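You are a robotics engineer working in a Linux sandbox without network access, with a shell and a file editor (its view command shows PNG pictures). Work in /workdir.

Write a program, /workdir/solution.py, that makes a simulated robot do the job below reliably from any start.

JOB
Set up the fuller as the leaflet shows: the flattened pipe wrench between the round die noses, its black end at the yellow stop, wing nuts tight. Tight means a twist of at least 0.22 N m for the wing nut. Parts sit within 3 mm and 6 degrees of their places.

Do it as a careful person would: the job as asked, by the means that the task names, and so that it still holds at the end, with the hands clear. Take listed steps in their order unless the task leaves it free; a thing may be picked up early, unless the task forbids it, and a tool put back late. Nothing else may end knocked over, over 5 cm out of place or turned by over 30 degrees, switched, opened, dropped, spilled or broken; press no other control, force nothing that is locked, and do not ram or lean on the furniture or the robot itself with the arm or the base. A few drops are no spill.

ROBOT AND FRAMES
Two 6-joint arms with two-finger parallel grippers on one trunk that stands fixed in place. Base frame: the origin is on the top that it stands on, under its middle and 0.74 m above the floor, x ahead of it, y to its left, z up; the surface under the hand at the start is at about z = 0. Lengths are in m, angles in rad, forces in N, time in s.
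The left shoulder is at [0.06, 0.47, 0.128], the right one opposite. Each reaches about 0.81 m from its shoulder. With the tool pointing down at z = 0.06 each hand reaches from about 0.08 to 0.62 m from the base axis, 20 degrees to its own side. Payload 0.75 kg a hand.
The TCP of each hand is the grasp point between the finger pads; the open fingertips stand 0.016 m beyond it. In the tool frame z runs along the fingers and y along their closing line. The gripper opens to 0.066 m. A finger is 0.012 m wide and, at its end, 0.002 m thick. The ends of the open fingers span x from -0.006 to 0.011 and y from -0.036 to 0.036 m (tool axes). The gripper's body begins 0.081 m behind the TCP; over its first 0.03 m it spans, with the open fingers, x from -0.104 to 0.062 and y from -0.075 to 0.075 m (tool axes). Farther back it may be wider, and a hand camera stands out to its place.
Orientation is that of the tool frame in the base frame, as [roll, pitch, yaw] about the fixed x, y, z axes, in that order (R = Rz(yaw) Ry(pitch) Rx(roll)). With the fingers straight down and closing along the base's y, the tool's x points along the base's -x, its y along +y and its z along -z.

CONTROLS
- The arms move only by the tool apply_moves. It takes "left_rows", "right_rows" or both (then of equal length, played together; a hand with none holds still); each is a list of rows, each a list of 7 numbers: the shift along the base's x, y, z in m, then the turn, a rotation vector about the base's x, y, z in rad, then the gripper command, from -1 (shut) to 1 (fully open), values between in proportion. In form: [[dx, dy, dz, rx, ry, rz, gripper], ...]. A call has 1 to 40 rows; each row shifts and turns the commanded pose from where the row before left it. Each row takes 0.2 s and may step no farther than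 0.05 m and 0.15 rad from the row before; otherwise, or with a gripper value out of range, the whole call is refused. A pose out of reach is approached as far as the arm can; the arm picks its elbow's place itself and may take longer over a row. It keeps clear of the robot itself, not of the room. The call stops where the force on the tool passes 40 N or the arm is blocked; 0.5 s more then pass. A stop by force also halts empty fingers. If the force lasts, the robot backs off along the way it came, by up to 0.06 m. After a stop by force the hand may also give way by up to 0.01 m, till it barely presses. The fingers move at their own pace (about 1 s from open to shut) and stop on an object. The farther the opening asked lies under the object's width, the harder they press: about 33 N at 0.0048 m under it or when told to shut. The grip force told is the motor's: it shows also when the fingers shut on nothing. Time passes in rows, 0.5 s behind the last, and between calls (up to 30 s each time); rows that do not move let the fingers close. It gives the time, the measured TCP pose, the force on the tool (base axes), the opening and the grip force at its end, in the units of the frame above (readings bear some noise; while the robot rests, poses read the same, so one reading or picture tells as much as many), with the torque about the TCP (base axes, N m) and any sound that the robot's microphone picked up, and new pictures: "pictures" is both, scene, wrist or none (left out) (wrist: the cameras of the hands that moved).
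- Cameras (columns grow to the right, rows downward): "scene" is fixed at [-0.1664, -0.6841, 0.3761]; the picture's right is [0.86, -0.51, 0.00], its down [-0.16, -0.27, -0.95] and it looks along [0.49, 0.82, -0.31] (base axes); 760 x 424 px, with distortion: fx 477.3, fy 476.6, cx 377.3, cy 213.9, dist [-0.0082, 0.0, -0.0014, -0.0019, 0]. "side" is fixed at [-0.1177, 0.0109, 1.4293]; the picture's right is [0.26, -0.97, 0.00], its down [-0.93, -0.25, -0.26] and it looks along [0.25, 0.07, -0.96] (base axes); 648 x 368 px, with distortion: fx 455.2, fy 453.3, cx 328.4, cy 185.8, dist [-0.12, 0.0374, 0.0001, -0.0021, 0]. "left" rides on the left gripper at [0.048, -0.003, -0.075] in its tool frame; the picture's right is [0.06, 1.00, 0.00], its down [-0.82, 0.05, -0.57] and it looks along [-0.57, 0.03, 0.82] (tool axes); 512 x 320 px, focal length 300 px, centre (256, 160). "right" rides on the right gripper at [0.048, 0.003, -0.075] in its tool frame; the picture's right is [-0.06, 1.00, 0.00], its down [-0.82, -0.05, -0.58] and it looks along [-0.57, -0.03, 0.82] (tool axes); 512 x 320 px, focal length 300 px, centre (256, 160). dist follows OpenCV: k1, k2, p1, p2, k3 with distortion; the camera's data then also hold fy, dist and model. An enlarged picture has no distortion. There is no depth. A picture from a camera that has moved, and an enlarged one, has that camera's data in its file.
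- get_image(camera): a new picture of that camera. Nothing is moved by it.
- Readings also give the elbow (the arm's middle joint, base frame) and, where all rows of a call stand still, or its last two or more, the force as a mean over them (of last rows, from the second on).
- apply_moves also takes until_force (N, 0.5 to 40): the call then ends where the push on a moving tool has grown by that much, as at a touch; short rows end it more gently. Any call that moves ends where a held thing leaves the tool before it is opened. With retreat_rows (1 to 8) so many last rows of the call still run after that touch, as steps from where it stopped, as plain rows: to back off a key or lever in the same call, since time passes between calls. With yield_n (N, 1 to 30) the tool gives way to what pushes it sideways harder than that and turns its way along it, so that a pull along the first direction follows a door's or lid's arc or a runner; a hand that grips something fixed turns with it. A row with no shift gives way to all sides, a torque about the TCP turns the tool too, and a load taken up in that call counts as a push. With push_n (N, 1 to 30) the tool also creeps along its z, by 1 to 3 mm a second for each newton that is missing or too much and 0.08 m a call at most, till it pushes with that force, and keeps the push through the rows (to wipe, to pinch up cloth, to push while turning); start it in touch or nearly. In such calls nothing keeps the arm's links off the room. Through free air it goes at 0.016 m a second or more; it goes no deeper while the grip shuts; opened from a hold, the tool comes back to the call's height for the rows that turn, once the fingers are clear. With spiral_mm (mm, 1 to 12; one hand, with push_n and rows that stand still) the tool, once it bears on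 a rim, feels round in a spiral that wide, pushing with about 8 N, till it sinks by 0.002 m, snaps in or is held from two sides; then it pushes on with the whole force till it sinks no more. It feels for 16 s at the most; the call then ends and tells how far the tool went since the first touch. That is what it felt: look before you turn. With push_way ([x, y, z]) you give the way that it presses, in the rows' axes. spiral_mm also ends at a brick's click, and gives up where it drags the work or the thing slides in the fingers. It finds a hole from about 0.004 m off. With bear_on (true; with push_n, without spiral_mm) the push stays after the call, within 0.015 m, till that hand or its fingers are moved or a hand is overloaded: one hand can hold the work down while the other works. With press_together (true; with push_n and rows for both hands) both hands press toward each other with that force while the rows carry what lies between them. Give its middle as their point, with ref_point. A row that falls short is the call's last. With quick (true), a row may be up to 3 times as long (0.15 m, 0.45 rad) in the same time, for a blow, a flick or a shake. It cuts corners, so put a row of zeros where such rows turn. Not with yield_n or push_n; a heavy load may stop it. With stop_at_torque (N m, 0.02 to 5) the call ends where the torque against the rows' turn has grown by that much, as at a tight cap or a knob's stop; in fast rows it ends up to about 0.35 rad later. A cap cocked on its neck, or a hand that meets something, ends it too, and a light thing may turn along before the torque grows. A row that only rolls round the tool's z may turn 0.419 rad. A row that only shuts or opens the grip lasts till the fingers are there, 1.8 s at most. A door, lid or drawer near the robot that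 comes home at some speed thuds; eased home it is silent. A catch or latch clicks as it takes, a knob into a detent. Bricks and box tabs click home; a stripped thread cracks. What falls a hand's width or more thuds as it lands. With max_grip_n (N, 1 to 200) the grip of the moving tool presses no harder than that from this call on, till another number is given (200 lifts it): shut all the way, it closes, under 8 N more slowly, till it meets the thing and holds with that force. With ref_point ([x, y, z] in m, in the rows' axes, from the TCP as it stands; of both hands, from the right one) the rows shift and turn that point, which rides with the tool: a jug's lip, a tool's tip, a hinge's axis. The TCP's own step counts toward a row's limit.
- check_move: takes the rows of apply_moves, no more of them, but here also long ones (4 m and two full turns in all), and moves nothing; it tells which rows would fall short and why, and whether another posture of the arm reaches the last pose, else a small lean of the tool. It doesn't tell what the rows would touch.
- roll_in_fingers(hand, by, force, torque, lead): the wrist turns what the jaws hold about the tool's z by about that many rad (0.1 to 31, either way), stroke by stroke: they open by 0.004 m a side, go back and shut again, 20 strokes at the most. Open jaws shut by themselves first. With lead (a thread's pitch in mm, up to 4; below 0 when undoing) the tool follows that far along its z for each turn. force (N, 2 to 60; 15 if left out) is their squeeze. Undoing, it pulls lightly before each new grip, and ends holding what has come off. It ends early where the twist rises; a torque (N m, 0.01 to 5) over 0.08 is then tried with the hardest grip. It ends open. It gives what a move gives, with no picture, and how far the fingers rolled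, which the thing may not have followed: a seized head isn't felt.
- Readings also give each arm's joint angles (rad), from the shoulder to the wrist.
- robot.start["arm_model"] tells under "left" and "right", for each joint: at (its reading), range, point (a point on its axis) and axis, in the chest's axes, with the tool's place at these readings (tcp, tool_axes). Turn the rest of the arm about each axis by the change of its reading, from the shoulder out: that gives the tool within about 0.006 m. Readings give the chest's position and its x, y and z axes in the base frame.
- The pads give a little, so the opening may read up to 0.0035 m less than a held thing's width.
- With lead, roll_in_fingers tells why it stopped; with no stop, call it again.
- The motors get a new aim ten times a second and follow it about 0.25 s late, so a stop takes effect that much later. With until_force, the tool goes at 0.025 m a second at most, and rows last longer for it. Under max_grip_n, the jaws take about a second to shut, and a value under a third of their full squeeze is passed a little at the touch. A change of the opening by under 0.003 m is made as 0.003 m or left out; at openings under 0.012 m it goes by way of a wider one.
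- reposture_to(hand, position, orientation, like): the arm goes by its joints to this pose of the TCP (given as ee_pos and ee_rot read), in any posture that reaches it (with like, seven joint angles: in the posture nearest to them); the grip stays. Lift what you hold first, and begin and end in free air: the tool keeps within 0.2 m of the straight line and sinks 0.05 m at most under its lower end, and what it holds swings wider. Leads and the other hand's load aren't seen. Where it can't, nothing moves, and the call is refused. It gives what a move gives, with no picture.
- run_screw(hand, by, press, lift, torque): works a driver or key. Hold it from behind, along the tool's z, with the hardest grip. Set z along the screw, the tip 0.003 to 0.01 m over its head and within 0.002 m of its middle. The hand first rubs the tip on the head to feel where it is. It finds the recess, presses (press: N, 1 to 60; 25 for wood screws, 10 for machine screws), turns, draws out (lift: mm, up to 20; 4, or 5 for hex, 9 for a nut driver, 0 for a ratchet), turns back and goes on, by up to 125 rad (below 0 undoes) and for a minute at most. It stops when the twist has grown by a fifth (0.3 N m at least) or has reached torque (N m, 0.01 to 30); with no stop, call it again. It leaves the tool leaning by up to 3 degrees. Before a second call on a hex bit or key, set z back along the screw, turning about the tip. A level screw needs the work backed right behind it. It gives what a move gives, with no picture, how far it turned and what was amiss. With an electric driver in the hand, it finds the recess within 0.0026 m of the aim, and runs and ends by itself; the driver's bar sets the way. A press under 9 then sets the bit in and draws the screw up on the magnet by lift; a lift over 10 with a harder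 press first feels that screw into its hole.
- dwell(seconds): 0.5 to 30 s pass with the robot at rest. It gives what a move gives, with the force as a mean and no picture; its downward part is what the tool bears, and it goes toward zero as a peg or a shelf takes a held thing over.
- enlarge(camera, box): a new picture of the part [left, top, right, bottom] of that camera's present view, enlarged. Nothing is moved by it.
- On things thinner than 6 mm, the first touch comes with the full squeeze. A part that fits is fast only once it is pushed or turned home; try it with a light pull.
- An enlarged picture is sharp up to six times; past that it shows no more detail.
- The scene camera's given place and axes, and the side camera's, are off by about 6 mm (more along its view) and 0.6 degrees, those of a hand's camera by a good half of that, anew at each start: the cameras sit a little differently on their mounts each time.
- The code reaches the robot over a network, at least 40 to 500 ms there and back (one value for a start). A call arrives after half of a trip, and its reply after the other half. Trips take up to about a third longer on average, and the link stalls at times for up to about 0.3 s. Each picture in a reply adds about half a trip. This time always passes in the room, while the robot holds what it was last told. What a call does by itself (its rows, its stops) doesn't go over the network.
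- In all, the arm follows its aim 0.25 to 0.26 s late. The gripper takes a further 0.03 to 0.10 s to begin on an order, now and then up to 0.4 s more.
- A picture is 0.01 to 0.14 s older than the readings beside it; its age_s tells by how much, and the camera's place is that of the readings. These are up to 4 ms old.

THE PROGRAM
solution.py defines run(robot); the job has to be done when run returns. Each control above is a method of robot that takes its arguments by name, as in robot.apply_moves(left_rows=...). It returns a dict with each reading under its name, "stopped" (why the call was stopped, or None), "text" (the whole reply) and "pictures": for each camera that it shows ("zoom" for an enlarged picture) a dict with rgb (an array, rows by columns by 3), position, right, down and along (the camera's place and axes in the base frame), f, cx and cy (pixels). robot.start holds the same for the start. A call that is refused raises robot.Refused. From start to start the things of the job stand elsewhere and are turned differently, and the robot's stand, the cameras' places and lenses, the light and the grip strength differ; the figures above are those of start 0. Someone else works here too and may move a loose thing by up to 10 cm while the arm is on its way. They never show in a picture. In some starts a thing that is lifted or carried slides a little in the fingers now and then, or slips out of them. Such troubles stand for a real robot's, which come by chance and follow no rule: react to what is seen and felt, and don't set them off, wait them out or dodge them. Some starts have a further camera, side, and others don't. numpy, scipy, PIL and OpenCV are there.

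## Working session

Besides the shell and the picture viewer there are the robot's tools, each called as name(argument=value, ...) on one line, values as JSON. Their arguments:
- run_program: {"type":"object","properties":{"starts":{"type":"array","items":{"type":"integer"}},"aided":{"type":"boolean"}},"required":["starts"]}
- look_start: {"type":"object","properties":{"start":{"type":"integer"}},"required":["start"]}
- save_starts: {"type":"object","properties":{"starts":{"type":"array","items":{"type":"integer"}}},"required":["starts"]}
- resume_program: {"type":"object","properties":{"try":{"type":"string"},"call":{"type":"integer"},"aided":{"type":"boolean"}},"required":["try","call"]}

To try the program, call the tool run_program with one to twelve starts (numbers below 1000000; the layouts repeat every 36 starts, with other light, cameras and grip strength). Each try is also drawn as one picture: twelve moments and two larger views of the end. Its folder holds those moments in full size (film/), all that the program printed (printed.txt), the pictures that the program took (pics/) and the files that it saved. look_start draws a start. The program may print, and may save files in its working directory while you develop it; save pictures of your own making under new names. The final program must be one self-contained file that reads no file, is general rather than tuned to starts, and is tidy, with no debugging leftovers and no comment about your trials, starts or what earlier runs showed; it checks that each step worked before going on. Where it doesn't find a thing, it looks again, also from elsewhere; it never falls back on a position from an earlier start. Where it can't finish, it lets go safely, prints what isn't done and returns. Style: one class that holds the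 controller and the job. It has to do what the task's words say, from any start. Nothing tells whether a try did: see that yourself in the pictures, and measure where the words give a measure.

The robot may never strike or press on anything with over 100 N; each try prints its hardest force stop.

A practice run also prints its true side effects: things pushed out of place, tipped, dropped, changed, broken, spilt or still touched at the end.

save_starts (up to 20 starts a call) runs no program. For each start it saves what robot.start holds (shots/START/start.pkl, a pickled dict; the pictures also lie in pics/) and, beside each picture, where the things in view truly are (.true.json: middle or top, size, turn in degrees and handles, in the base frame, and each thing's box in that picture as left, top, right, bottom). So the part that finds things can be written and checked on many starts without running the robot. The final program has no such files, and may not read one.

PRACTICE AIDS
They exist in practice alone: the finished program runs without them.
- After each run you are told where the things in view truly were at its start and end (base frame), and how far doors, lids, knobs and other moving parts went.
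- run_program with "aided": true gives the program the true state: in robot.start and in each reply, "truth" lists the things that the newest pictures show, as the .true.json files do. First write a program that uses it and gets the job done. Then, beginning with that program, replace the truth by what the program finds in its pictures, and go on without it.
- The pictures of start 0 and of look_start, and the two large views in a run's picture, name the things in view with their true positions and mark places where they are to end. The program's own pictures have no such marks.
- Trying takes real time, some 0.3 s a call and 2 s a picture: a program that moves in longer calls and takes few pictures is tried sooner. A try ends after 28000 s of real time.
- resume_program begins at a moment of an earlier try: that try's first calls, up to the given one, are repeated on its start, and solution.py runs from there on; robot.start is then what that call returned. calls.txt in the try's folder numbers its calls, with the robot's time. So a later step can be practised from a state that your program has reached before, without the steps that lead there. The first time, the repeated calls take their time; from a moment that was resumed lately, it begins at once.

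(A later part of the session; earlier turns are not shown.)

```bash
cd /workdir && cat src/c_vision.py src/d_arm.py
```

```text
# ---------------------------------------------------------------- pictures

# Each paint against the table's colour: mean and spread of warmth, greenness and lightness (logarithms).
PAINTS = {BLUE: ((-0.66, -0.06, -0.45), (0.11, 0.04, 0.3)), YELLOW: ((0.4, 0.15, -0.25), (0.14, 0.06, 0.3)),
          GREEN: ((-0.3, 0.17, -0.48), (0.1, 0.06, 0.3)), RED: ((0.24, -0.3, -0.45), (0.16, 0.08, 0.3)),
          BRASS: ((0.38, 0.09, -0.25), (0.11, 0.055, 0.35)), BLACK: ((-0.31, -0.06, -0.68), (0.1, 0.04, 0.2)),
          STEEL: ((-0.29, -0.04, -0.18), (0.1, 0.035, 0.25)), WOOD: ((0.11, -0.035, -0.38), (0.06, 0.03, 0.2)),
          PAPER: ((-0.3, -0.03, 0.25), (0.08, 0.035, 0.2))}


def camera_of(picture):
    u, _, v = np.linalg.svd(np.c_[picture["right"], picture["down"], picture["along"]])
    return pose(picture["position"], u @ v)


def project(view, points):
    """Pixels of points that are given in the camera's frame."""
    return points[..., :2] / np.maximum(points[..., 2:], 0.005) * view.focal + view.centre


def rays(view, pixels):
    return np.c_[(pixels - view.centre) / view.focal, np.ones(len(pixels))] @ view.frame[:3, :3].T


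def on_level(view, pixels, height):
    """Where the pixels' rays meet a level plane."""
    ways = rays(view, pixels)
    return view.frame[:3, 3] + ways * (height - view.frame[2, 3]) / np.minimum(ways[:, 2:], -0.02)


def sample(image, pixels):
    flat = pixels.reshape(-1, 2).astype(np.float32)
    padded = np.pad(flat, ((0, 1024 - len(flat) % 1024), (0, 0))).reshape(-1, 1024, 2)
    values = cv2.remap(image, padded, None, cv2.INTER_LINEAR).reshape(-1, *image.shape[2:])
    return values[:len(flat)].reshape(*pixels.shape[:-1], *image.shape[2:])


def finger_points(points, side, width):
    return (points + Y * width / 2) * (1, side, 1)


def make_view(picture, frame, mount, width, table):
    """A hand camera's picture, prepared for fitting. Mount is the camera's pose in the tool frame."""
    rgb = cv2.GaussianBlur(picture["rgb"].astype(np.float32), (0, 0), 0.8) / np.float32(table)
    view = Record(rgb=rgb, focal=picture["f"], centre=np.array([picture["cx"], picture["cy"]]) - 0.5, frame=frame, blurred={})
    free = np.ones(rgb.shape[:2], np.uint8)
    for side, points in itertools.product(BOTH, FINGER):
        pixels = project(view, carry(inverse(mount), finger_points(points, side, width)))
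        cv2.fillConvexPoly(free, cv2.convexHull(pixels.round().astype(np.int32)), 0)
    view.free = cv2.erode(free, np.ones((5, 5), np.uint8), borderValue=0).astype(np.float32)
    red, green, blue = np.moveaxis(np.log(rgb + 0.01), 2, 0)
    view.tones = np.dstack([red - blue, green - (red + blue) / 2, (red + green + blue) / 3])
    view.likeness = {paint: 1 / (1 + ((((view.tones - np.float32(mean)) / np.float32(spread)) ** 2).sum(axis=2) / 4) ** 3)
                     for paint, (mean, spread) in PAINTS.items()}
    return view


def likeness(view, pixels, paints):
    """How well the picture matches each row's paint at that row's pixels."""
    result = np.zeros(pixels.shape[:-1], np.float32)
    for paint in np.unique(paints).astype(int):
        result[paints == paint] = sample(view.likeness[paint], pixels[paints == paint])
    return result


def unhidden(view, model, frame, points, others):
    """Which of a model's points the view shows, with the fingers, the model itself and other things in the way."""
    seen = carry(inverse(view.frame) @ frame, points)
    shown = (seen[:, 2] > 0.02) & (sample(view.free, project(view, seen)) > 0.99)
    for other, place in [(model, frame)] + list(others):
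        into = inverse(place)
        shown[shown] = ~hidden(other.solids, carry(into @ frame, points[shown]), carry(into, view.frame[:3, 3]))
    return shown


def outline(view, model, frame, others=()):
    """The edge samples that a view shows: their points and pixels, outward normals in the picture, and paints."""
    edges = model.edges
    to_eye = carry(inverse(frame), view.frame[:3, 3]) - edges[:, :3]
    first, second = (to_eye * edges[:, 6:9]).sum(axis=1) > 0, (to_eye * edges[:, 9:12]).sum(axis=1) > 0
    keep = np.where(model.smooth, first != second, first | second)
    keep[keep] = unhidden(view, model, frame, edges[keep, :3], others)
    edges, into = edges[keep], inverse(view.frame) @ frame
    pixels, ahead, outside = (project(view, carry(into, edges[:, :3] + 1e-4 * way))
                              for way in (0, edges[:, 3:6], edges[:, 6:9] + edges[:, 9:12]))
    normals = unit(ahead - pixels)[:, ::-1] * (1, -1)
    normals *= np.where((normals * (outside - pixels)).sum(axis=1, keepdims=True) < 0, -1, 1)
    weights = np.clip(np.linalg.norm(ahead - pixels, axis=1) * model.spacing / 1e-4 / 4, 0.05, 1)
    return Record(points=edges[:, :3], pixels=pixels, normals=normals, paints=edges[:, 12], rim=(first != second)[keep], weights=weights)


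def seek(view, line, reach):
    """For each edge sample, the offset (px) along its normal to the likeliest edge in the picture, and the trust in it."""
    steps = np.arange(-reach - 2, reach + 2.01, 0.5)
    pixels = line.pixels[:, None] + steps[:, None] * line.normals[:, None]
    along = line.normals[:, None, ::-1] * (1, -1)
    profile = sum(sample(view.rgb, pixels + shift * along) for shift in (-1.5, 0, 1.5)) / 3
    slope = np.linalg.norm(profile[:, 2:] - profile[:, :-2], axis=2)
    before, peak, after = slope[:, 2:-4], slope[:, 3:-3], slope[:, 4:-2]
    painted = likeness(view, pixels, line.paints)
    inner, outer = painted[:, :-8], painted[:, 8:]
    match = np.where(line.rim[:, None], inner * (1 - 0.6 * outer), 0.7 * np.maximum(inner, outer))
    trust = peak ** 2 / (peak ** 2 + 0.02 ** 2) * (0.2 + 0.8 * match) * (peak >= before) * (peak > after)
    trust *= sample(view.free, pixels[:, 4:-4]) > 0.99
    best = (trust * np.exp(-0.5 * (steps[4:-4] / (0.6 * reach)) ** 2)).argmax(axis=1)
    rows = np.arange(len(best))
    before, peak, after = before[rows, best], peak[rows, best], after[rows, best]
    return steps[4:-4][best] + 0.25 * (before - after) / np.minimum(before - 2 * peak + after, -1e-9), trust[rows, best]


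def pull(view, points, normals, pivot):
    """How far (px) points move along their normals for each part of a step of their thing about the pivot."""
    seen = carry(inverse(view.frame), points)
    slope = (np.c_[normals, -(normals * seen[:, :2]).sum(axis=1) / seen[:, 2]] * view.focal / seen[:, 2:]) @ view.frame[:3, :3].T
    return np.c_[slope, np.cross(points - pivot, slope)]


def spread_of(*sigmas):
    """The information matrix of independent errors."""
    return np.diag(1 / np.hstack(sigmas) ** 2)


def fit(view, model, frame, expected, prior, reaches=(6, 4, 3, 2, 2), others=()):
    """Pull a model from a first pose onto a view's edges, held by the prior to the pose that is expected."""
    seen, support, count = np.zeros((6, 6)), 0.0, 0.0
    for reach in reaches:
        line = outline(view, model, frame, others)
        count = line.weights.sum()
        if count < 3:
            return Record(frame=frame, seen=np.zeros((6, 6)), support=0.0, count=count)
        offsets, trust = seek(view, line, reach)
        slopes = pull(view, carry(frame, line.points), line.normals, frame[:3, 3])
        noise = 1.0 + 0.25 * reach
        step = np.zeros(6)
        for scale in (0.6 * reach, 0.35 * reach, 0.3 * reach):
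            misses = offsets - slopes @ step
            weights = line.weights * trust / (1 + (misses / scale) ** 2) ** 2 / noise ** 2
            seen = slopes.T @ (slopes * weights[:, None])
            step = np.linalg.solve(seen + prior, slopes.T @ (weights * offsets) + prior @ gap(frame, expected))
        frame = nudged(frame, step)
        support = (line.weights * trust * np.exp(-0.5 * (misses / 0.9) ** 2)).sum() / count
    return Record(frame=frame, seen=seen, support=support, count=count)


def coverage(view, model, frame, others=()):
    """The share of a model's shown faces that have their paint, and the share of its front that is shown."""
    to_eye = unit(carry(inverse(frame), view.frame[:3, 3]) - model.faces[:, :3])
    facing = (to_eye * model.faces[:, 3:6]).sum(axis=1)
    faces, facing = model.faces[facing > 0], facing[facing > 0]
    shown = unhidden(view, model, frame, faces[:, :3], others)
    if not shown.any():
        return 0.0, 0.0
    pixels = project(view, carry(inverse(view.frame) @ frame, faces[shown, :3]))
    return np.average(likeness(view, pixels, faces[shown, 6]), weights=facing[shown]), facing[shown].sum() / facing.sum()


def slide(view, model, frame, reach, others=(), count=1):
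    """Scores and poses, best first, that lay the model on the picture when it is shifted across it by up to reach px."""
    line = outline(view, model, frame, others)
    line = Record(**{name: values[::len(line.pixels) // 120 + 1] for name, values in vars(line).items()})
    if len(line.pixels) < 6:
        return []
    level = int(np.clip(np.log2(reach / 6), 0, 3))
    step = 1.25 * 2 ** level
    offsets = step * np.arange(-(reach // step), reach // step + 1)
    shifts = np.dstack(np.meshgrid(offsets, offsets))
    pixels = line.pixels[:, None, None] + shifts
    normals = line.normals[:, None, None] * max(step, 1.6)
    if level not in view.blurred:
        view.blurred[level] = cv2.GaussianBlur(view.rgb, (0, 0), 0.35 * step)
    contrast = np.linalg.norm(np.subtract(*sample(view.blurred[level], np.array([pixels + 0.7 * normals, pixels - 0.7 * normals]))), axis=-1)
    inner, outer = likeness(view, pixels - normals, line.paints), likeness(view, pixels + normals, line.paints)
    match = np.where(line.rim[:, None, None], inner * (1 - 0.6 * outer), 0.7 * np.maximum(inner, outer))
    free = sample(view.free, pixels) * line.weights[:, None, None]
    scores = (free * contrast / (contrast + 0.06) * (0.2 + 0.8 * match)).sum(axis=0) / (free.sum(axis=0) + 0.3 * line.weights.sum())
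    peaks = np.flatnonzero(scores >= cv2.dilate(scores, np.ones((5, 5))))
    depth = carry(inverse(view.frame) @ frame, line.points)[:, 2].mean()
    return [(scores.flat[peak], nudged(frame, view.frame[:3, :2] @ shifts.reshape(-1, 2)[peak] * depth / view.focal))
            for peak in peaks[np.argsort(-scores.ravel()[peaks])[:count]]]


def patches(view, paint, others):
    """The middle and the area (px) of each patch of a paint that none of the known things accounts for."""
    mask = ((view.likeness[paint] > 0.5) & (view.free > 0.5)).astype(np.uint8)
    for model, frame in others:
        for piece in model.solids:
            seen = carry(inverse(view.frame) @ frame, piece.points)
            if seen[:, 2].max() > 0.05:
                corners = cv2.convexHull(np.clip(project(view, seen), -9e3, 9e3).round().astype(np.int32))
                cv2.fillConvexPoly(mask, corners, 0)
                cv2.polylines(mask, [corners], True, 0, 5)
    mask = cv2.morphologyEx(cv2.morphologyEx(mask, cv2.MORPH_CLOSE, np.ones((3, 3))), cv2.MORPH_OPEN, np.ones((3, 3)))
    _, _, stats, middles = cv2.connectedComponentsWithStats(mask)
    return list(zip(middles[1:], stats[1:, cv2.CC_STAT_AREA]))


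def table_colour(pictures):
    pixels = np.vstack([picture["rgb"][:80:2, ::2].reshape(-1, 3) for picture in pictures]).astype(float) + 1
    warmth = np.log(pixels[:, 0] / pixels[:, 2])
    counts, bounds = np.histogram(warmth, np.arange(-0.1, 0.9, 0.01))
    commonest = bounds[np.convolve(counts, np.ones(9), "same").argmax()]
    return np.median(pixels[abs(warmth - commonest) < 0.08], axis=0)


def find_leaflet(views):
    """The pose at which the leaflet's front covers the most paper, and has the least just outside its rim."""
    across, up = (grid.ravel() for grid in np.meshgrid(np.linspace(-1.1, 1.1, 12), np.linspace(-0.1, 1.1, 8)))
    foot, top = np.array(LEAFLET_PROFILE[:2]) * MM
    points = np.c_[foot[0] + up * (top[0] - foot[0]), across * LEAFLET_HALF_WIDTH * MM, up * top[1]]
    inside = (abs(across) < 1) & (up > 0) & (up < 1)
    best, spans = np.array([0.62, 0.0, 0.0]), np.array([0.21, 0.35, 35 * DEG])
    for _ in range(3):
        trials = best + spans * np.array(list(itertools.product(np.linspace(-1, 1, 11), repeat=3)))
        placed = np.array([carry(pose((x, y, 0), turn(Z * yaw)), points) for x, y, yaw in trials])
        scores = np.zeros(len(trials))
        for view in views:
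            pixels = project(view, carry(inverse(view.frame), placed))
            paper = sample(cv2.blur(cv2.dilate(view.likeness[PAPER], np.ones((5, 5))), (13, 13)), pixels)
            scores += (sample(view.free, pixels) * np.where(inside, paper - 0.4, -0.7 * paper)).sum(axis=1)
        best, spans = trials[scores.argmax()], spans / 3.5
    return pose((*best[:2], 0), turn(Z * best[2])) if scores.max() > 5 else None


def fit_mount(pictures, mount, width):
    """The camera's true pose in the tool frame, from the outline of the open fingers in its pictures."""
    grey = cv2.GaussianBlur(np.mean([picture["rgb"].mean(axis=2) for picture in pictures], axis=0).astype(np.float32), (0, 0), 0.7)
    view = Record(focal=pictures[0]["f"], centre=np.array([pictures[0]["cx"], pictures[0]["cy"]]) - 0.5, frame=np.eye(4))
    shares = np.linspace(0.1, 0.9, 12)[:, None]
    lines = [(side, finger_points(a + shares * (b - a), side, width)) for side in BOTH for a, b in FINGER_LINES]
    points, prior = np.vstack([line for _, line in lines]), spread_of([4 * MM] * 3, [0.3 * DEG] * 3)
    tool = inverse(mount)
    for reach in (36, 30, 20, 12, 8, 4, 3, 2):
        pixels = project(view, carry(tool, points))
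        ends = pixels.reshape(len(lines), -1, 2)
        normals = np.repeat(unit(ends[:, -1] - ends[:, 0])[:, ::-1] * (1, -1) * [[side] for side, _ in lines], len(shares), axis=0)
        steps = np.arange(-reach, reach + 0.01, 0.25)
        places = pixels[:, None] + steps[:, None] * normals[:, None]
        profile, inside = sample(grey, places), sample(np.ones_like(grey), places) > 0.99
        rise = np.log((profile[:, 6:] + 1) / (profile[:, :-6] + 1)) * inside[:, 6:] * inside[:, :-6]
        rise = rise if reach > 4 else rise * (profile[:, 6:] + profile[:, :-6])
        offsets, found = steps[3:-3][rise.argmax(axis=1)], rise.max(axis=1) > 0.3 * np.median(rise.max(axis=1))
        slopes, step = pull(view, carry(tool, points), normals, np.zeros(3)), np.zeros(6)
        about_camera = np.r_[np.zeros(3), gap(tool, inverse(mount))[3:]]
        about_camera[:3] = (inverse(mount) @ inverse(tool))[:3, 3]
        for scale in (1.0, 0.4, 0.2, 0.1):
            weights = found / (1 + ((offsets - slopes @ step) / (scale * reach + 0.2)) ** 2) ** 2
            step = np.linalg.solve(slopes.T @ (slopes * weights[:, None]) + prior, slopes.T @ (weights * offsets) + prior @ about_camera)
        tool = pose(step[:3], turn(step[3:])) @ tool
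    return inverse(tool)


# ---------------------------------------------------------------- an arm's geometry

JOINTS = [0, 1, 3, 4, 5, 6]
OPEN = 0.066
# Beyond these angles the controller holds that the arm would meet the robot's body, or the arm is too straight to steer.
WAIST_LIMIT, ELBOW_LIMITS = 1.338, (0.3, 2.82)
DOWN = np.diag([-1.0, 1.0, -1.0])


def angle_about(axis, start, end):
    return np.arctan2(axis @ skew(start) @ end, start @ end - (axis @ start) * (axis @ end))


def forward(arm, joints):
    """The tool's pose, and for each joint its axis and a point on it."""
    moved, axes, points = np.eye(4), [], []
    for axis, point, angle in zip(arm.axes, arm.points, joints):
        axes.append(moved[:3, :3] @ axis)
        points.append(carry(moved, point))
        rotation = turn(axis * angle)
        moved = moved @ pose(point - rotation @ point, rotation)
    return moved @ arm.tool, np.array(axes), np.array(points)


def arm_of(model, chest):
    """The arm with all its joints at zero."""
    u, _, v = np.linalg.svd(np.transpose(model["tool_axes"]))
    arm = Record(axes=unit(np.array(model["axis"])[JOINTS]), points=np.array(model["point"])[JOINTS] + chest,
                 tool=pose(np.add(model["tcp"], chest), u @ v))
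    tool, axes, points = forward(arm, -np.array(model["at"])[JOINTS])
    limits = np.array(model["range"])[JOINTS] + (0.1, -0.1)
    limits[0], limits[2] = (-WAIST_LIMIT, WAIST_LIMIT), ELBOW_LIMITS
    return Record(axes=axes, points=points, tool=tool, limits=limits, wrist=carry(inverse(tool), points[4]))


def backward(arm, tool):
    """The joint angles, elbow up, that bring the tool to a pose; out of reach the elbow comes out straight."""
    axes, (_, shoulder, elbow, _, wrist, _) = arm.axes, arm.points
    reach = carry(tool, arm.wrist) - shoulder
    waist = angle_about(axes[0], wrist - shoulder, reach)
    upper, lower = elbow - shoulder, wrist - elbow
    cosine = (reach @ reach - upper @ upper - lower @ lower) / (2 * length(upper) * length(lower))
    bend = np.arccos(np.clip(cosine, -1, 1)) - angle_about(axes[2], upper, lower)
    lift = angle_about(axes[1], upper + turn(axes[2] * bend) @ lower, turn(-axes[0] * waist) @ reach)
    rest = turn(-axes[2] * bend) @ turn(-axes[1] * lift) @ turn(-axes[0] * waist) @ tool[:3, :3] @ arm.tool[:3, :3].T
    pointing = rest @ axes[5]
    twist = angle_about(axes[3], skew(axes[4]) @ axes[5], pointing)
    pitch = angle_about(axes[4], axes[5], turn(-axes[3] * twist) @ pointing)
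    roll = angle_about(axes[5], axes[4], turn(-axes[4] * pitch) @ turn(-axes[3] * twist) @ rest @ axes[4])
    return np.array([waist, lift, bend, twist, pitch, roll])


def twists(axes, points, at):
    """The step of a frame at a point for a turn about each of the axes."""
    return np.r_[np.cross(axes, at - points).T, axes.T]


def sag(joints):
    """How far the joints' aims lie from where gravity lets them come to rest."""
    radius = 0.306 * np.sin(joints[1] + 0.197) + 0.3 * np.sin(joints[1] + joints[2])
    return np.array([0, -0.045 * radius, -0.007, 0, -0.003, 0])


def drawn_in(arm, frame, reach):
    """The frame, shifted level toward the shoulder until the wrist is within this distance of it."""
    offset = carry(frame, arm.wrist) - arm.points[1]
    excess = length(offset[:2]) - np.sqrt(max(reach ** 2 - offset[2] ** 2, 0.04))
    return nudged(frame, -unit(offset[:2]) * max(excess, 0))


def in_steps(arm, corners, shift, angle):
    """Joint angles along straight lines through the corners, no farther apart than this shift and angle of the tool."""
    result = [corners[0]]
    for start, end in zip(corners, corners[1:]):
        frames = [forward(arm, joints)[0] for joints in np.linspace(start, end, 5)]
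        steps = np.array([gap(*pair) for pair in zip(frames, frames[1:])])
        count = 4 * max(np.linalg.norm(steps[:, :3], axis=1).max() / shift, np.linalg.norm(steps[:, 3:], axis=1).max() / angle)
        result += list(np.linspace(start, end, int(count) + 2)[1:])
    return result


def rows_through(arm, stations, opening):
    frames = [forward(arm, joints)[0] for joints in stations]
    return [[*gap(*pair).tolist(), float(np.clip(2 * opening / OPEN - 1, -1, 1))] for pair in zip(frames, frames[1:])]


def clearance(frame, opening, obstacles, load=None):
    """How clear of the table and the obstacles the hand is at a pose, with a load (model, pose in the tool frame)."""
    local = carry(inverse(frame), obstacles[:, :3])
    near = (abs(local) < (0.17, 0.14, 0.3)).all(axis=1) & (local[:, 2] < (0.17 if load else 0.05))
    local, leeway = local[near], obstacles[near, 3]
    mirrored = np.c_[local[:, 0], abs(local[:, 1]) - opening / 2, local[:, 2]]
    gaps = np.minimum(distance_to(HAND, local), distance_to(FINGER_SOLIDS, mirrored))
    corners = [piece.points for piece in HAND] + [finger_points(FINGER[0], side, opening) for side in BOTH]
    if load:
        gaps = np.minimum(gaps, distance_to(load[0].solids, carry(inverse(load[1]), local)))
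        corners.append(carry(load[1], load[0].corners))
    return min((gaps * leeway).min(initial=1), 3 * carry(frame, np.vstack(corners))[:, 2].min())
```

```bash
cd /workdir && cat src/e_parts.py src/f_core.py src/g_find.py
```

```text
# ---------------------------------------------------------------- the parts: how they may lie, are held, and are to end

def stance(model, down):
    """The model on the table, with one of its directions pointing down."""
    frame = pose(axes=Rotation.align_vectors([-Z], [unit(np.array(down, float))])[0].as_matrix())
    return nudged(frame, [0, 0, -carry(frame, model.corners)[:, 2].min()])


def grasps_of(model, pinches, flips):
    """The poses of the tool, in a part's frame, at which it can pinch the part without touching it elsewhere."""
    grasps, skin = [], np.insert(model.skin + Z, 3, 1, axis=1)
    for (point, line, width, cost), flip, tilt in itertools.product(pinches, flips, np.arange(-170, 181, 10) * DEG):
        along = turn(line * tilt) @ -Z
        axes = np.c_[np.cross(flip * line, along), flip * line, along]
        frame = pose(np.array(point) * MM + Z * 3 * MM * abs(np.sin(tilt)) - axes @ PAD, axes)
        if clearance(raised(frame, 1), (width + 8) * MM, skin) > 2 * MM:
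            grasps.append(Record(frame=frame, width=width * MM, cost=cost, upright=abs(tilt) < DEG and cost == 0))
    return grasps


def kind_of(model, paint, downs=(-Z,), turns=1, pinches=(), goals=(), entry=0):
    """Turns: how many turns about z leave it alike. Pinches: the pads' middle, their closing line, the width
    between them and a cost. Goals: its poses on the base. Entry: how far it has to be lowered into them."""
    painted = model.faces[model.faces[:, 6] == paint]
    return Record(model=model, paint=paint, key=painted[:, :3].mean(axis=0), area=len(painted) * (1.5 * model.spacing) ** 2 / 4,
                  stances=[stance(model, down) for down in downs], turns=turns, entry=entry * MM,
                  alike=[spun(Z * 2 * np.pi * index / turns) for index in range(turns)],
                  grasps=grasps_of(model, pinches, BOTH[:1 + turns % 2]),
                  goals=[pose(np.array(goal[:3]) * MM, turn(Z * sum(goal[3:]) * DEG)) for goal in goals])


def all_kinds():
    nut_pinches = [((0, 0, 7), turn(Z * yaw * DEG) @ Y, 20.4, abs(yaw) / 30) for yaw in (0, 18, -18, 36, -36)] + [((0, 0, 14), X, 44, 2)]
    return {
        "short die": kind_of(die_shape(34, True), BLACK, (-Z, X, Y), 2, [((0, 0, 21), X, 14, 0), ((0, 0, 21), Y, 44, 1)], [(0, 0, 12)], 12.2),
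        "stock rest": kind_of(rest_shape(), GREEN, (-Z, (1, 0, 0.16), (0, 1, -0.19), Z), 2, [((0, 0, 27), X, 14, 0), ((0, 0, 31), Y, 42, 1)],
                              [(FRONT_POCKET_X, 0, 12)], 12.2),
        "wrench": kind_of(wrench_shape(), RED, (-Z, Z, -Y), 1, [((12, 0, 7), Y, 24, 0), ((55, 0, 7), Y, 24, 3)], [(-62.5, 0, 46, 180)], 14.7),
        "sleeve": kind_of(sleeve_shape(), STEEL, (-Z, X), 24, [((0, 0, 40), Y, 22, 0)], [(0, side * STUD_Y, 12) for side in BOTH], 80.3),
        "guide": kind_of(guide_shape(), BLUE, (-Z, Z, X), 2, [((0, 0, 19), Y, 55.6, 1), ((0, 0, 19), X, 25.6, 0)], [(0, 0, 66)], 26.3),
        "wing nut": kind_of(nut_shape(), BRASS, (-Z, (0, 12.3, 8), Z), 2, nut_pinches, [(0, side * STUD_Y, 78) for side in BOTH], 14.3),
        "long die": kind_of(die_shape(64, False), BLACK, (-Z, X, Y, Z), 2, [((0, 0, 52), X, 14, 0), ((0, 0, 52), Y, 44, 1)], [(0, 0, 50.5)], 41.5)}


RACK_SLOTS = {"short die": pose(np.array([-35, 40, 4]) * MM), "long die": pose(np.array([35, -40, 4]) * MM)}


# The spread of an arm's unknown errors: lasting joint offsets, passing ones, the tool's mounting, the arm's stand.
ARM_ERRORS = np.r_[np.array([0.7, 0.3, 0.3, 2.2, 1.6, 3.0, 0.05, 0.05, 0.07, 0.12, 0.2, 0.15]) * DEG,
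                   [1 * MM] * 3, [0.15 * DEG] * 3, [1.5 * MM] * 3, [0.25 * DEG] * 3]
ALL_ERRORS = np.r_[ARM_ERRORS, ARM_ERRORS, 0.03, 0.03, 8 * DEG]
STICTION = np.array([5, 8, 6, 2, 1, 5]) * 1e-3
CONVINCING, FAINT = 0.42, 0.3
RELAY_COST = 4


class Setback(Exception):
    """A step did not work out and has to be tried anew."""


class Fitter:
    """The controller of both arms and the job of setting up the fuller."""

    def __init__(self, robot):
        self.robot, self.now = robot, robot.start
        self.hands = [self.new_hand("left", 1, 0), self.new_hand("right", -1, 24)]
        self.errors, self.doubt = np.zeros(len(ALL_ERRORS)), np.diag(ALL_ERRORS ** 2)
        self.kinds = all_kinds()
        self.base = Record(model=base_shape(), frame=None, leeway=3)
        self.rack = Record(model=rack_shape(), frame=None, leeway=2)
        self.leaflet = Record(model=leaflet_shape(), frame=None, leeway=0.5)
        self.parts = [Record(name=name, kind=kind, model=kind.model, frame=None, leeway=1, goal=None, floor=0.0)
                      for name, kind in self.kinds.items() for _ in kind.goals]
        self.trunk = Record(model=robot_shape(), frame=np.eye(4), leeway=0.4)
        self.things = [self.trunk, self.base, self.rack, self.leaflet] + self.parts

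    # ------------------------------------------------------------ where the hands truly are

    def new_hand(self, name, side, first):
        hand = Record(name=name, side=side, arm=arm_of(self.now["arm_model"][name], self.now["chest position"]),
                      slots=np.arange(first, first + 24), slack=np.zeros(6), opening=OPEN, held=None, grasp=None)
        hand.mount = inverse(self.reading(hand)) @ camera_of(self.now["pictures"][name])
        hand.joints = backward(hand.arm, self.reading(hand))
        return hand

    def reading(self, hand):
        return pose(self.now[hand.name + "_ee_pos"], Rotation.from_euler("xyz", self.now[hand.name + "_ee_rot"]).as_matrix())

    def corrections(self, hand):
        """The joint offsets, the stand's displacement and the tool's, as learnt from the pictures of the base."""
        lasting, passing, tool, stand = self.errors[hand.slots].reshape(4, 6)
        shoulder = pose(hand.arm.points[1])
        return lasting + passing, nudged(shoulder, stand) @ inverse(shoulder), nudged(np.eye(4), tool)

    def tool(self, hand, joints=None):
        """The true pose of the tool at these joint readings, or at the present ones."""
        offsets, stand, tool = self.corrections(hand)
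        return stand @ forward(hand.arm, (hand.joints if joints is None else joints) + offsets)[0] @ tool

    def joints_for(self, hand, frame):
        offsets, stand, tool = self.corrections(hand)
        return backward(hand.arm, inverse(stand) @ frame @ inverse(tool)) - offsets

    def forget(self, hand, amount):
        """Let the passing offsets fade, as they do when the arm moves or its load changes."""
        keep = np.ones(len(self.errors))
        keep[hand.slots[6:12]] = np.exp(-amount)
        self.errors *= keep
        self.doubt = self.doubt * np.outer(keep, keep) + np.diag((1 - keep ** 2) * ALL_ERRORS ** 2)

    def sway(self, view, point):
        """How each error would seem to move a thing at this point in the view."""
        hand = view.hand
        tool, axes, points = forward(hand.arm, view.joints + self.corrections(hand)[0])
        joints, turned = twists(axes, points, point), tool[:3, :3]
        result = np.zeros((6, len(self.errors)))
        result[:, hand.slots] = -np.c_[joints, joints, np.r_[turned, 0 * turned], twists(turned.T, tool[:3, 3], point),
                                       np.eye(6, 3), twists(np.eye(3), hand.arm.points[1], point)]
        return result

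    def anchor(self, view, others=(), reach=0):
        """Fit the base in a view and learn the arm's errors from it."""
        base = self.base
        if outline(view, base.model, base.frame, others).weights.sum() < 15:
            return False
        sway = self.sway(view, base.frame[:3, 3])
        sway[[0, 1, 5], [-3, -2, -1]] = 1
        expected = sway @ self.doubt @ sway.T + np.diag(np.r_[[0.1 * MM] * 3, [0.03 * DEG] * 3] ** 2)
        prior = np.linalg.inv(expected)
        starts = [base.frame] + [frame for _, frame in slide(view, base.model, base.frame, reach or 10, others, 3 if reach else 1)]
        reaches = (14, 10, 7, 5, 3, 2, 2) if reach else (5, 3, 2, 2)
        found = max((fit(view, base.model, start, base.frame, prior, reaches, others) for start in starts), key=lambda one: one.support)
        view.support = found.support
        if found.support < (CONVINCING if reach else 0.33):
            return False
        gain = self.doubt @ sway.T @ prior
        change = gain @ gap(base.frame, found.frame)
        self.errors += change
        self.doubt -= gain @ (expected - np.linalg.inv(prior + found.seen)) @ gain.T
        base.frame = nudged(base.frame, [change[-3], change[-2], 0, 0, 0, change[-1]])
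        view.frame = self.tool(view.hand, view.joints) @ view.hand.mount
        return True

    def view(self, hand, picture, joints, width):
        view = make_view(picture, self.tool(hand, joints) @ hand.mount, hand.mount, width, hand.table)
        view.hand, view.joints = hand, joints
        return view

    # ------------------------------------------------------------ finding things

    def known(self, *but):
        return [thing for thing in self.things if thing.frame is not None and not any(thing is one for one in but)]

    def others(self, *but):
        """Model and pose of everything that is known to stand about."""
        return [(thing.model, thing.frame) for thing in self.known(*but)]

    def rate(self, view, model, frame, others, floor=0.0, reaches=(5, 3, 2, 2)):
        """A model fitted near a pose, standing on a floor, and how convincing that is."""
        prior = spread_of([8 * MM] * 2, 2 * MM, [1 * DEG] * 2, 8 * DEG)
        found = fit(view, model, frame, raised(frame, floor - carry(frame, model.corners)[:, 2].min()), prior, reaches, others)
        painted, found.shown = coverage(view, model, found.frame, others)
        found.score = found.support * np.sqrt(painted)
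        return found

    def sight(self, part, view, reach=30):
        """Fit a part anew near where it is believed to be. Tells whether it is there."""
        others = self.others(part)
        starts = [part.frame] + [frame for _, frame in slide(view, part.model, part.frame, reach, others, 2)]
        fits = [self.rate(view, part.model, start, others, part.floor, (reach / 3, reach / 4, 5, 3, 2, 2)) for start in starts]
        found = max(fits, key=lambda one: one.score)
        self.snap(view, "sight " + part.name, part.model, found.frame, others, found.score, gap(part.frame, found.frame))  # dev
        if found.score > FAINT:
            part.frame = found.frame
        return found.score > FAINT

    def spot(self, kind, views, others, stances=None, wanted=1, near=None):
        """Poses at which things of a kind show in the views, best first, each with its score."""
        leads, finds, tried = [], [], []
        for view in views:
            for middle, area in patches(view, kind.paint, others):
                place = on_level(view, middle[None], kind.key[2])[0]
                distance = length(place - view.frame[:3, 3])
                share = area * (distance / view.focal) ** 2 / kind.area
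                within = -0.17 < place[0] < 0.6 and abs(place[1]) < 0.65 if near is None else length(place[:2] - near[0][:2]) < near[1]
                if 0.15 < share < 2.2 and distance < 0.7 and within:
                    leads.append((min(share, 0.9) / distance, view, middle, place, np.sqrt(area)))
        for _, view, middle, place, size in sorted(leads, key=lambda lead: -lead[0]):
            if sum(length(place - other) < 0.025 for other in tried) >= 3 or len(tried) >= 12 * wanted:
                continue
            if any(score > CONVINCING and length(place[:2] - carry(frame, kind.key)[:2]) < 0.02 + np.sqrt(kind.area) / 2 for score, frame in finds):
                continue
            tried.append(place)
            guesses = []
            for lying in stances or kind.stances[:1]:
                period = 2 * np.pi / (kind.turns if lying[2, 2] > 0.9 else min(kind.turns, 2) if kind.turns > 2 else 1)
                for yaw in np.arange(0, period - 1e-6, 15 * DEG):
                    frame = spun(Z * yaw) @ lying
                    key = carry(frame, kind.key)
                    frame = nudged(frame, on_level(view, middle[None], key[2])[0] - key)
                    guesses += slide(view, kind.model, frame, max(10, 0.55 * size), others)
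            guesses.sort(key=lambda guess: -guess[0])
            fits = [self.rate(view, kind.model, fit(view, kind.model, frame, frame, spread_of([0.02] * 2, 2 * MM, [1 * DEG] * 2, 15 * DEG),
                                                    (12, 8, 5) if size > 25 else (5,), others).frame, others) for _, frame in guesses[:4]]
            if fits:
                finds.append(self.confirm(kind.model, max(fits, key=lambda found: found.score * found.shown ** 0.25).frame, views, others))
        finds.sort(key=lambda find: -find[0])
        return [find for index, find in enumerate(finds)
                if all(length(carry(find[1], kind.key) - carry(better[1], kind.key)) > 0.02 for better in finds[:index])]

    def confirm(self, model, frame, views, others):
        """The score of a pose over all views that show it, and that pose as the best of them sees it."""
        fits = []
        for view in views:
            distance = length(frame[:3, 3] - view.frame[:3, 3])
            if distance < 0.7 and coverage(view, model, frame, others)[1] > 0.35:
                found = self.rate(view, model, frame, others)
                fits.append((found.shown ** 2 * (0.4 / max(distance, 0.2)) ** 2, found))
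        if not fits:
            return 0.0, frame
        score = sum(weight * found.score for weight, found in fits) / (sum(weight for weight, _ in fits) + 0.15)
        return score, max(fits, key=lambda one: one[0] * one[1].score ** 2)[1].frame

    def find_base(self, views):
        """Find the base in the views and calibrate both arms on it."""
        kind = kind_of(self.base.model, BLUE)
        finds = [(score, frame, view) for view in views for score, frame in self.spot(kind, [view], [])[:1]]
        for _, frame, first in sorted(finds, key=lambda find: -find[0])[:3]:
            self.base.frame = pose(frame[:3, 3] * (1, 1, 0), turn(Z * angle_about(Z, X, frame[:3, 0])))
            self.errors[:] = 0
            for reach in (45, 0):
                self.doubt, anchored = np.diag(ALL_ERRORS ** 2), set()
                for view in sorted(views, key=lambda view: view is not first):
                    self.forget(view.hand, 9)
                    view.frame = self.tool(view.hand, view.joints) @ view.hand.mount
                    if coverage(view, self.base.model, self.base.frame)[1] > 0.25 and self.anchor(view, reach=reach):
                        anchored.add(view.hand.name)
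            for view in views:
                self.forget(view.hand, 9)
                view.frame = self.tool(view.hand, view.joints) @ view.hand.mount
            if len(anchored) == 2:
                return True
        self.base.frame = None
        return False

    def find_parts(self, views):
        """Look in the views for whatever has not been found yet."""
        if self.leaflet.frame is None:
            self.leaflet.frame = find_leaflet(views)
        if self.rack.frame is None:
            full = kind_of(rack_shape([(self.kinds[name].model, slot) for name, slot in RACK_SLOTS.items()]), WOOD)
            for score, frame in self.spot(full, views, self.others())[:1]:
                self.trace("rack", score)  # dev
                if score > FAINT:
                    self.rack.frame = frame
                    for part in self.parts:
                        if part.name in RACK_SLOTS:
                            part.frame, part.floor = frame @ RACK_SLOTS[part.name], 4 * MM
        for name in ("guide", "wrench", "stock rest", "wing nut", "sleeve", "short die", "long die"):
            missing = [part for part in self.parts if part.name == name and part.frame is None]
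            if missing and (name not in RACK_SLOTS or self.rack.frame is not None):
                finds = self.spot(self.kinds[name], views, self.others(), wanted=len(missing))
                self.trace(name, [round(float(score), 2) for score, _ in finds[:4]])  # dev
                for part, (score, frame) in zip(missing, finds):
                    if score > FAINT:
                        part.frame = frame
        return all(thing.frame is not None for thing in self.parts)

    def outlook(self, hand, place, roll):
        """The posture that has the tool over a place, with the camera looking down and out at this roll of the wrist."""
        joints = self.joints_for(hand, pose(place, DOWN))
        joints[5] = roll
        return self.nearest_joints(hand, self.tool(hand, joints) @ spun(Y * 8 * DEG))

    def look_round(self, hand, place):
        """Pictures all round from over a place, each with the joint angles at which it was taken."""
        rolls = np.arange(-150, 151, 60) * DEG * (1 if hand.joints[5] < 0 else -1)
        shots = []
        for roll in rolls:
            self.glide(hand, [self.outlook(hand, place, roll)], 0.04)
            shots.append((self.picture(hand), hand.joints))
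        return shots

    def survey(self):
        """Look over the bench with both hands, and find the base and the parts."""
        views = []
        for hand in self.hands:
            self.line(hand, raised(self.tool(hand), max(0.3 - self.tool(hand)[2, 3], 0)), 0.03)
            shots = self.look_round(hand, (0.272, 0.258 * hand.side, 0.28))
            pictures = [picture for picture, _ in shots]
            hand.mount, hand.table = fit_mount(pictures, hand.mount, OPEN), table_colour(pictures)
            views += [self.view(hand, picture, joints, OPEN) for picture, joints in shots]
            self.park(hand)
        self.views = views  # dev
        return self.find_base(views) and self.find_parts(views)
```

```bash
cd /workdir && cat src/h_move.py src/i_plan.py
```

```text
    # ------------------------------------------------------------ moving

    def note(self, reply):
        self.now = reply
        for hand in self.hands:
            joints = backward(hand.arm, self.reading(hand))
            self.forget(hand, length((joints - hand.joints) * (1, 1, 1, 1, 1, 0.3)) / 0.3)
            hand.joints = joints

    def width(self, hand):
        return self.now[hand.name + "_width"]

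    def aim(self, hand):
        """The joint angles that the arm is being told to hold."""
        return hand.joints + sag(hand.joints) + hand.slack

    def send(self, hand, rows, **options):
        self.note(self.robot.apply_moves(**{hand.name + "_rows": rows}, **options))
        if self.now["stopped"]:
            self.trace("stopped", self.now["stopped"])  # dev
        return not self.now["stopped"]

    def glide(self, hand, stations, pace=0.035, touching=False, **options):
        """Move through joint stations, leading each joint by its friction. Tells whether the move ran to its end."""
        aims, lean = [self.aim(hand)], np.clip(hand.slack, -STICTION, STICTION)
        stations = in_steps(hand.arm, [hand.joints] + list(stations), pace, min(4 * pace, 0.12))
        for last, joints in zip(stations, stations[1:]):
            lean = np.clip(lean + 6 * (joints - last), -STICTION, STICTION)
            aims.append(joints + sag(joints) + lean)
        rows = rows_through(hand.arm, in_steps(hand.arm, aims, 0.047, 0.14), hand.opening)
        finished = all(self.send(hand, rows[first:first + 40], **options) for first in range(0, len(rows), 40))
        self.glide_log(hand, stations, aims, touching)  # dev
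        hand.slack = aims[-1] - hand.joints - sag(hand.joints) if finished else np.zeros(6)
        if not touching:
            hand.slack = np.clip(hand.slack, -STICTION, STICTION)
        return finished

    def line(self, hand, target, pace=0.012, **options):
        """Move the tool straight to a pose, or as near to it as the arm reaches."""
        start = self.tool(hand)
        step = gap(start, target)
        shares = np.linspace(0, 1, int(max(length(step[:3]) / pace, length(step[3:]) / 0.1)) + 2)[1:]
        return self.glide(hand, [self.nearest_joints(hand, nudged(start, share * step)) for share in shares], 1.2 * pace, **options)

    def nearest_joints(self, hand, frame, reach=0.604):
        """The joint angles for a pose, or for one close to it that is within the arm's reach and limits."""
        joints = self.joints_for(hand, frame)
        wrist = carry(forward(hand.arm, joints)[0], hand.arm.wrist)
        if length(wrist - hand.arm.points[1]) > reach:
            joints = self.joints_for(hand, drawn_in(hand.arm, frame, reach - 0.003))
        return np.clip(joints, *hand.arm.limits.T)

    def trim(self, hand, target, tolerance=1 * MM, point=PAD):
        """Move to a pose and correct by the readings until a point of the tool is within the tolerance."""
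        for attempt in range(4):
            miss = gap(self.tool(hand) @ pose(point), target @ pose(point))
            if length(miss * (1, 1, 0.5, 0.06, 0.06, 0.06)) < tolerance:
                break
            if not self.line(hand, target):
                raise Setback("the hand met something")

    def set_opening(self, hand, opening):
        hand.opening = opening
        self.send(hand, rows_through(hand.arm, [hand.joints] * 2, opening))

    def picture(self, hand):
        self.send(hand, rows_through(hand.arm, [hand.joints] * 2, hand.opening), pictures="wrist")
        return self.now["pictures"][hand.name]

    def look(self, hand):
        return self.view(hand, self.picture(hand), hand.joints, self.width(hand))

    # ------------------------------------------------------------ keeping clear

    def obstacles(self, *but):
        """Points on all that stands about, each with the number of times that a gap to it counts."""
        return np.vstack([np.insert(carry(thing.frame, thing.model.skin), 3, thing.leeway, axis=1) for thing in self.known(*but)])

    def lifted(self, hand, joints, height, reach):
        """The posture that has the hand and its load above a height, with the wrist within a reach of the shoulder."""
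        frame = self.tool(hand, joints)
        lowest = carry(frame, np.vstack([PAD] + ([carry(hand.grasp, hand.held.model.corners)] if hand.held else [])))[:, 2].min()
        return self.nearest_joints(hand, raised(frame, max(height - lowest, 0)), reach)

    def routes(self, hand, end):
        """Ways through joint space to a posture, best first."""
        obstacles, start = self.obstacles(), hand.joints
        load = hand.held and (hand.held.model, hand.grasp)
        far = length(self.tool(hand, end)[:2, 3] - self.tool(hand)[:2, 3]) > 0.06
        options = []
        for height, reach in itertools.product((0.085, 0.125, 0.16, 0.21, 0.29) if far else (0, 0.085, 0.125, 0.16), (0.6, 0.52, 0.42)):
            corners = [self.lifted(hand, joints, height, limit) for joints, limit in ((start, 0.6), (start, reach), (end, reach), (end, 0.6))]
            stations = in_steps(hand.arm, [start] + corners + [end], 0.03, 0.35)
            frames = [self.tool(hand, joints) for joints in stations]
            spans = np.array([length(gap(*pair) * (1, 1, 1, 0.08, 0.08, 0.08)) for pair in zip(frames, frames[1:])])
            wanted = np.minimum(0.03, 0.004 + 0.4 * np.minimum(spans.cumsum(), spans.sum() - spans.cumsum()))
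            lack = sum(max(least - clearance(frame, self.width(hand), obstacles, load), 0) for least, frame in zip(wanted, frames[1:-1]))
            if lack == 0:
                yield corners + [end]
            else:
                options.append((spans.sum() + 40 * lack, corners + [end]))
        self.trace("tight route", min(cost for cost, _ in options) if options else None)  # dev
        yield from (corners for _, corners in sorted(options, key=lambda option: option[0])[:3])

    def allowed(self, hand, stations):
        """Whether the robot's own controller would follow these joint stations."""
        rows = rows_through(hand.arm, in_steps(hand.arm, [self.aim(hand)] + [joints + sag(joints) for joints in stations], 0.12, 0.6), hand.opening)
        reply = self.robot.check_move(**{hand.name + "_rows": rows[:40]})["text"]
        if "every row is in reach" not in reply:  # dev
            self.trace("refused", reply[:300])  # dev
        return "every row is in reach" in reply

    def travel(self, hand, end):
        """Go to a posture through free air."""
        for corners in itertools.islice(self.routes(hand, end), 6):
            if self.allowed(hand, corners):
                stations = [hand.joints]
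                for corner in corners:
                    stations += [corner, corner] if length(corner - stations[-1]) > 0.01 else []
                if not self.glide(hand, stations[1:-1] + [end]):
                    raise Setback("the way was blocked")
                return
        raise Setback("no way there")

    def make_room(self, hand):
        for other in self.hands:
            if other is not hand and other.side * self.tool(other)[1, 3] < 0.43:
                self.park(other)

    def park(self, hand):
        joints = self.joints_for(hand, pose((0.25, 0.5 * hand.side, 0.24), DOWN))
        self.travel(hand, np.r_[joints[:5], np.clip(hand.joints[5], -1.5, 1.5)])

    # ------------------------------------------------------------ choosing hands, grasps and places to pass things on

    def strain(self, hand, frame):
        """How awkward a pose is for an arm; endless where it is out of reach."""
        if length(carry(frame, hand.arm.wrist) - hand.arm.points[1]) > 0.63:
            return np.inf
        joints = self.joints_for(hand, frame)
        spare = np.minimum(joints - hand.arm.limits[:, 0], hand.arm.limits[:, 1] - joints)
        inward = length(backed(frame, 0.05)[:3, 3] - hand.arm.points[1] * (1, 1, 0.27))
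        if (spare < (0.012, 0.05, 0.05, 0.05, 0.05, 0.05)).any() or joints[2] < 0.42 or inward < 0.155:
            return np.inf
        near_limits = (np.maximum(1 - spare / (0.05, 0.3, 0.25, 0.4, 0.3, 0.4), 0) ** 2).sum() + (max(0.205 - inward, 0) / 0.015) ** 2
        return (max(0.9 - joints[2], 0) / 0.35) ** 2 + near_limits + 0.02 * joints[5] ** 2

    def hold(self, hand, kind, grasp, frame, rise, obstacles, leans=(0,)):
        """The best way for a hand to have a grasp on a part at a pose: its cost, the pose among the alike ones, the opening.
        A hand that leans sideways tips the part into its grasp as the fingers close."""
        options = []
        for alike, lean in itertools.product(kind.alike, leans):
            grip = grasp.frame @ pose(PAD) @ spun(X * lean * DEG) @ pose(-PAD)
            tool = raised(frame @ alike @ grip, abs(np.sin(lean * DEG)) * grasp.width / 2)
            tilt = np.arccos(np.clip(-tool[2, 2], -1, 1))
            if tilt < 82 * DEG:
                cost = 0.5 * (tilt / (30 * DEG)) ** 2 + abs(lean) / 4 + self.strain(hand, tool) / 2
                options.append((cost + (self.strain(hand, raised(tool, rise)) / 2 if cost < np.inf else 0), frame @ alike, tool, lean))
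        best = Record(cost=np.inf)
        for cost, place, tool, lean in sorted(options, key=lambda option: option[0]):
            for extra in (0.03, 0.018, 0.01):
                least = cost + 15 * (0.03 - extra)
                if least < best.cost:
                    opening = min(grasp.width + extra, OPEN)
                    room = clearance(tool, opening, obstacles)
                    total = least + (max(0.012 - room, 0) / 0.006) ** 2
                    if room > 2.5 * MM and total < best.cost:
                        best = Record(cost=total, frame=place, grip=inverse(place) @ tool, opening=opening, lean=lean)
        return best

    def holds(self, kind, frame, rise, obstacles, pairs, leans=(0,)):
        """For each pair of hand and grasp that can have a part at a pose, how it does so."""
        found = ((hand, grasp, self.hold(hand, kind, grasp, frame, rise, obstacles, leans)) for hand, grasp in pairs)
        return [(hand, grasp, hold) for hand, grasp, hold in found if hold.cost < np.inf]

    def legs(self, kind, starts, frame, rise, obstacles):
        """The ways to bring a part from one of the starting holds to a pose, best first."""
        found = [Record(hand=hand, grasp=grasp, start=start, end=self.hold(hand, kind, grasp, frame, rise, obstacles))
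                 for hand, grasp, start in starts]
        for leg in found:
            leg.cost = leg.start.cost + leg.end.cost + leg.grasp.cost
        return sorted((leg for leg in found if leg.cost < np.inf), key=lambda leg: leg.cost)

    def free_spots(self, kind, lying, hands, obstacles):
        """Poses on the bare table for a part in this stance, the handiest for the hands first."""
        nearest = cKDTree(obstacles[obstacles[:, 2] < 0.2, :2])
        spots = []
        for yaw in np.arange(0, 2 * np.pi / (kind.turns if lying[2, 2] > 0.9 else 1) - 1e-6, 30 * DEG):
            frame = spun(Z * yaw) @ lying
            places = np.array(list(itertools.product(np.arange(0.08, 0.46, 0.025), np.arange(-0.4, 0.41, 0.025))))
            points = carry(frame, kind.model.skin[::len(kind.model.skin) // 40 + 1])[:, :2]
            room = nearest.query(places[:, None] + points)[0].min(axis=1)
            costs = (np.maximum(0.06 - room, 0) / 0.025) ** 2
            for hand, comfortable in hands:
                ahead, inward = ((places - hand.arm.points[1, :2]) * (1, -hand.side)).T
                radius, behind = np.hypot(ahead, inward), inward * np.cos(WAIST_LIMIT) - ahead * np.sin(WAIST_LIMIT)
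                costs += ((np.maximum([radius - comfortable, 0.3 - radius, behind + 0.53 - comfortable], 0) / 0.03) ** 2).sum(axis=0)
            spots += [(cost, nudged(frame, place)) for cost, place, free in zip(costs, places, room) if free > 0.022]
        chosen = []
        for _, frame in sorted(spots, key=lambda spot: spot[0]):
            if all(length(gap(frame, other) * (1, 1, 1, 0.1, 0.1, 0.1)) > 0.03 for other in chosen):
                chosen.append(frame)
                yield frame

    def plan(self, part, goal):
        """The legs, best first, that take a part to its goal or else to a spot on the table from which it gets there."""
        kind, obstacles = part.kind, self.obstacles(part)
        pairs = [(hand, grasp) for hand in self.hands for grasp in kind.grasps]
        starts = self.holds(kind, part.frame, 0.025, obstacles, pairs)
        if kind.turns < 3 and min((start.cost for _, _, start in starts), default=np.inf) > 4:
            starts += self.holds(kind, part.frame, 0.025, obstacles, pairs, (12, -12, 22, -22))
        fitting = [(hand, grasp) for hand, grasp in pairs if grasp.upright or part.name != "wing nut"]
        ends = self.holds(kind, self.base.frame @ goal, kind.entry + 0.012, obstacles, fitting)
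        legs = [Record(hand=hand, grasp=grasp, start=start, end=end, cost=start.cost + 2 * end.cost + grasp.cost, goal=goal)
                for hand, grasp, start in starts for other, same, end in ends if other is hand and same is grasp]
        if part.name == "long die" and legs:
            return sorted(legs, key=lambda leg: leg.cost)
        for giver, taker in itertools.product(self.hands, repeat=2):
            firsts = [start for start in starts if start[0] is giver]
            lasts = [(hand, grasp, Record(**{**vars(end), "cost": 2 * end.cost})) for hand, grasp, end in ends if hand is taker]
            if not firsts or not lasts:
                continue
            least = RELAY_COST + min(start.cost for _, _, start in firsts) + min(end.cost for _, _, end in lasts)
            spots = self.free_spots(kind, kind.stances[0], [(giver, 0.54), (taker, 0.51)], obstacles)
            for index, spot in enumerate(itertools.islice(spots, 60)):
                if min((leg.cost for leg in legs), default=np.inf) < least + 0.15 * index:
                    break
                onward = self.legs(kind, lasts, spot, 0.025, obstacles)
                for leg in self.legs(kind, firsts, spot, 0.025, obstacles)[:3] if onward else ():
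                    leg.cost, leg.goal = leg.cost + onward[0].cost + RELAY_COST, None
                    legs.append(leg)
        return sorted(legs, key=lambda leg: leg.cost)

    def possible(self, leg):
        """Whether the robot's own controller lets the hand get to both ends of a leg."""
        hand = leg.hand
        self.make_room(hand)
        for hold in (leg.start, leg.end):
            tool = hold.frame @ hold.grip
            joints = self.joints_for(hand, tool)
            above = self.nearest_joints(hand, backed(raised(tool, 0.03), 0.05))
            if not self.allowed(hand, [self.lifted(hand, hand.joints, 0.2, 0.55), self.lifted(hand, joints, 0.2, 0.55), above, joints]):
                return False
        return True
```

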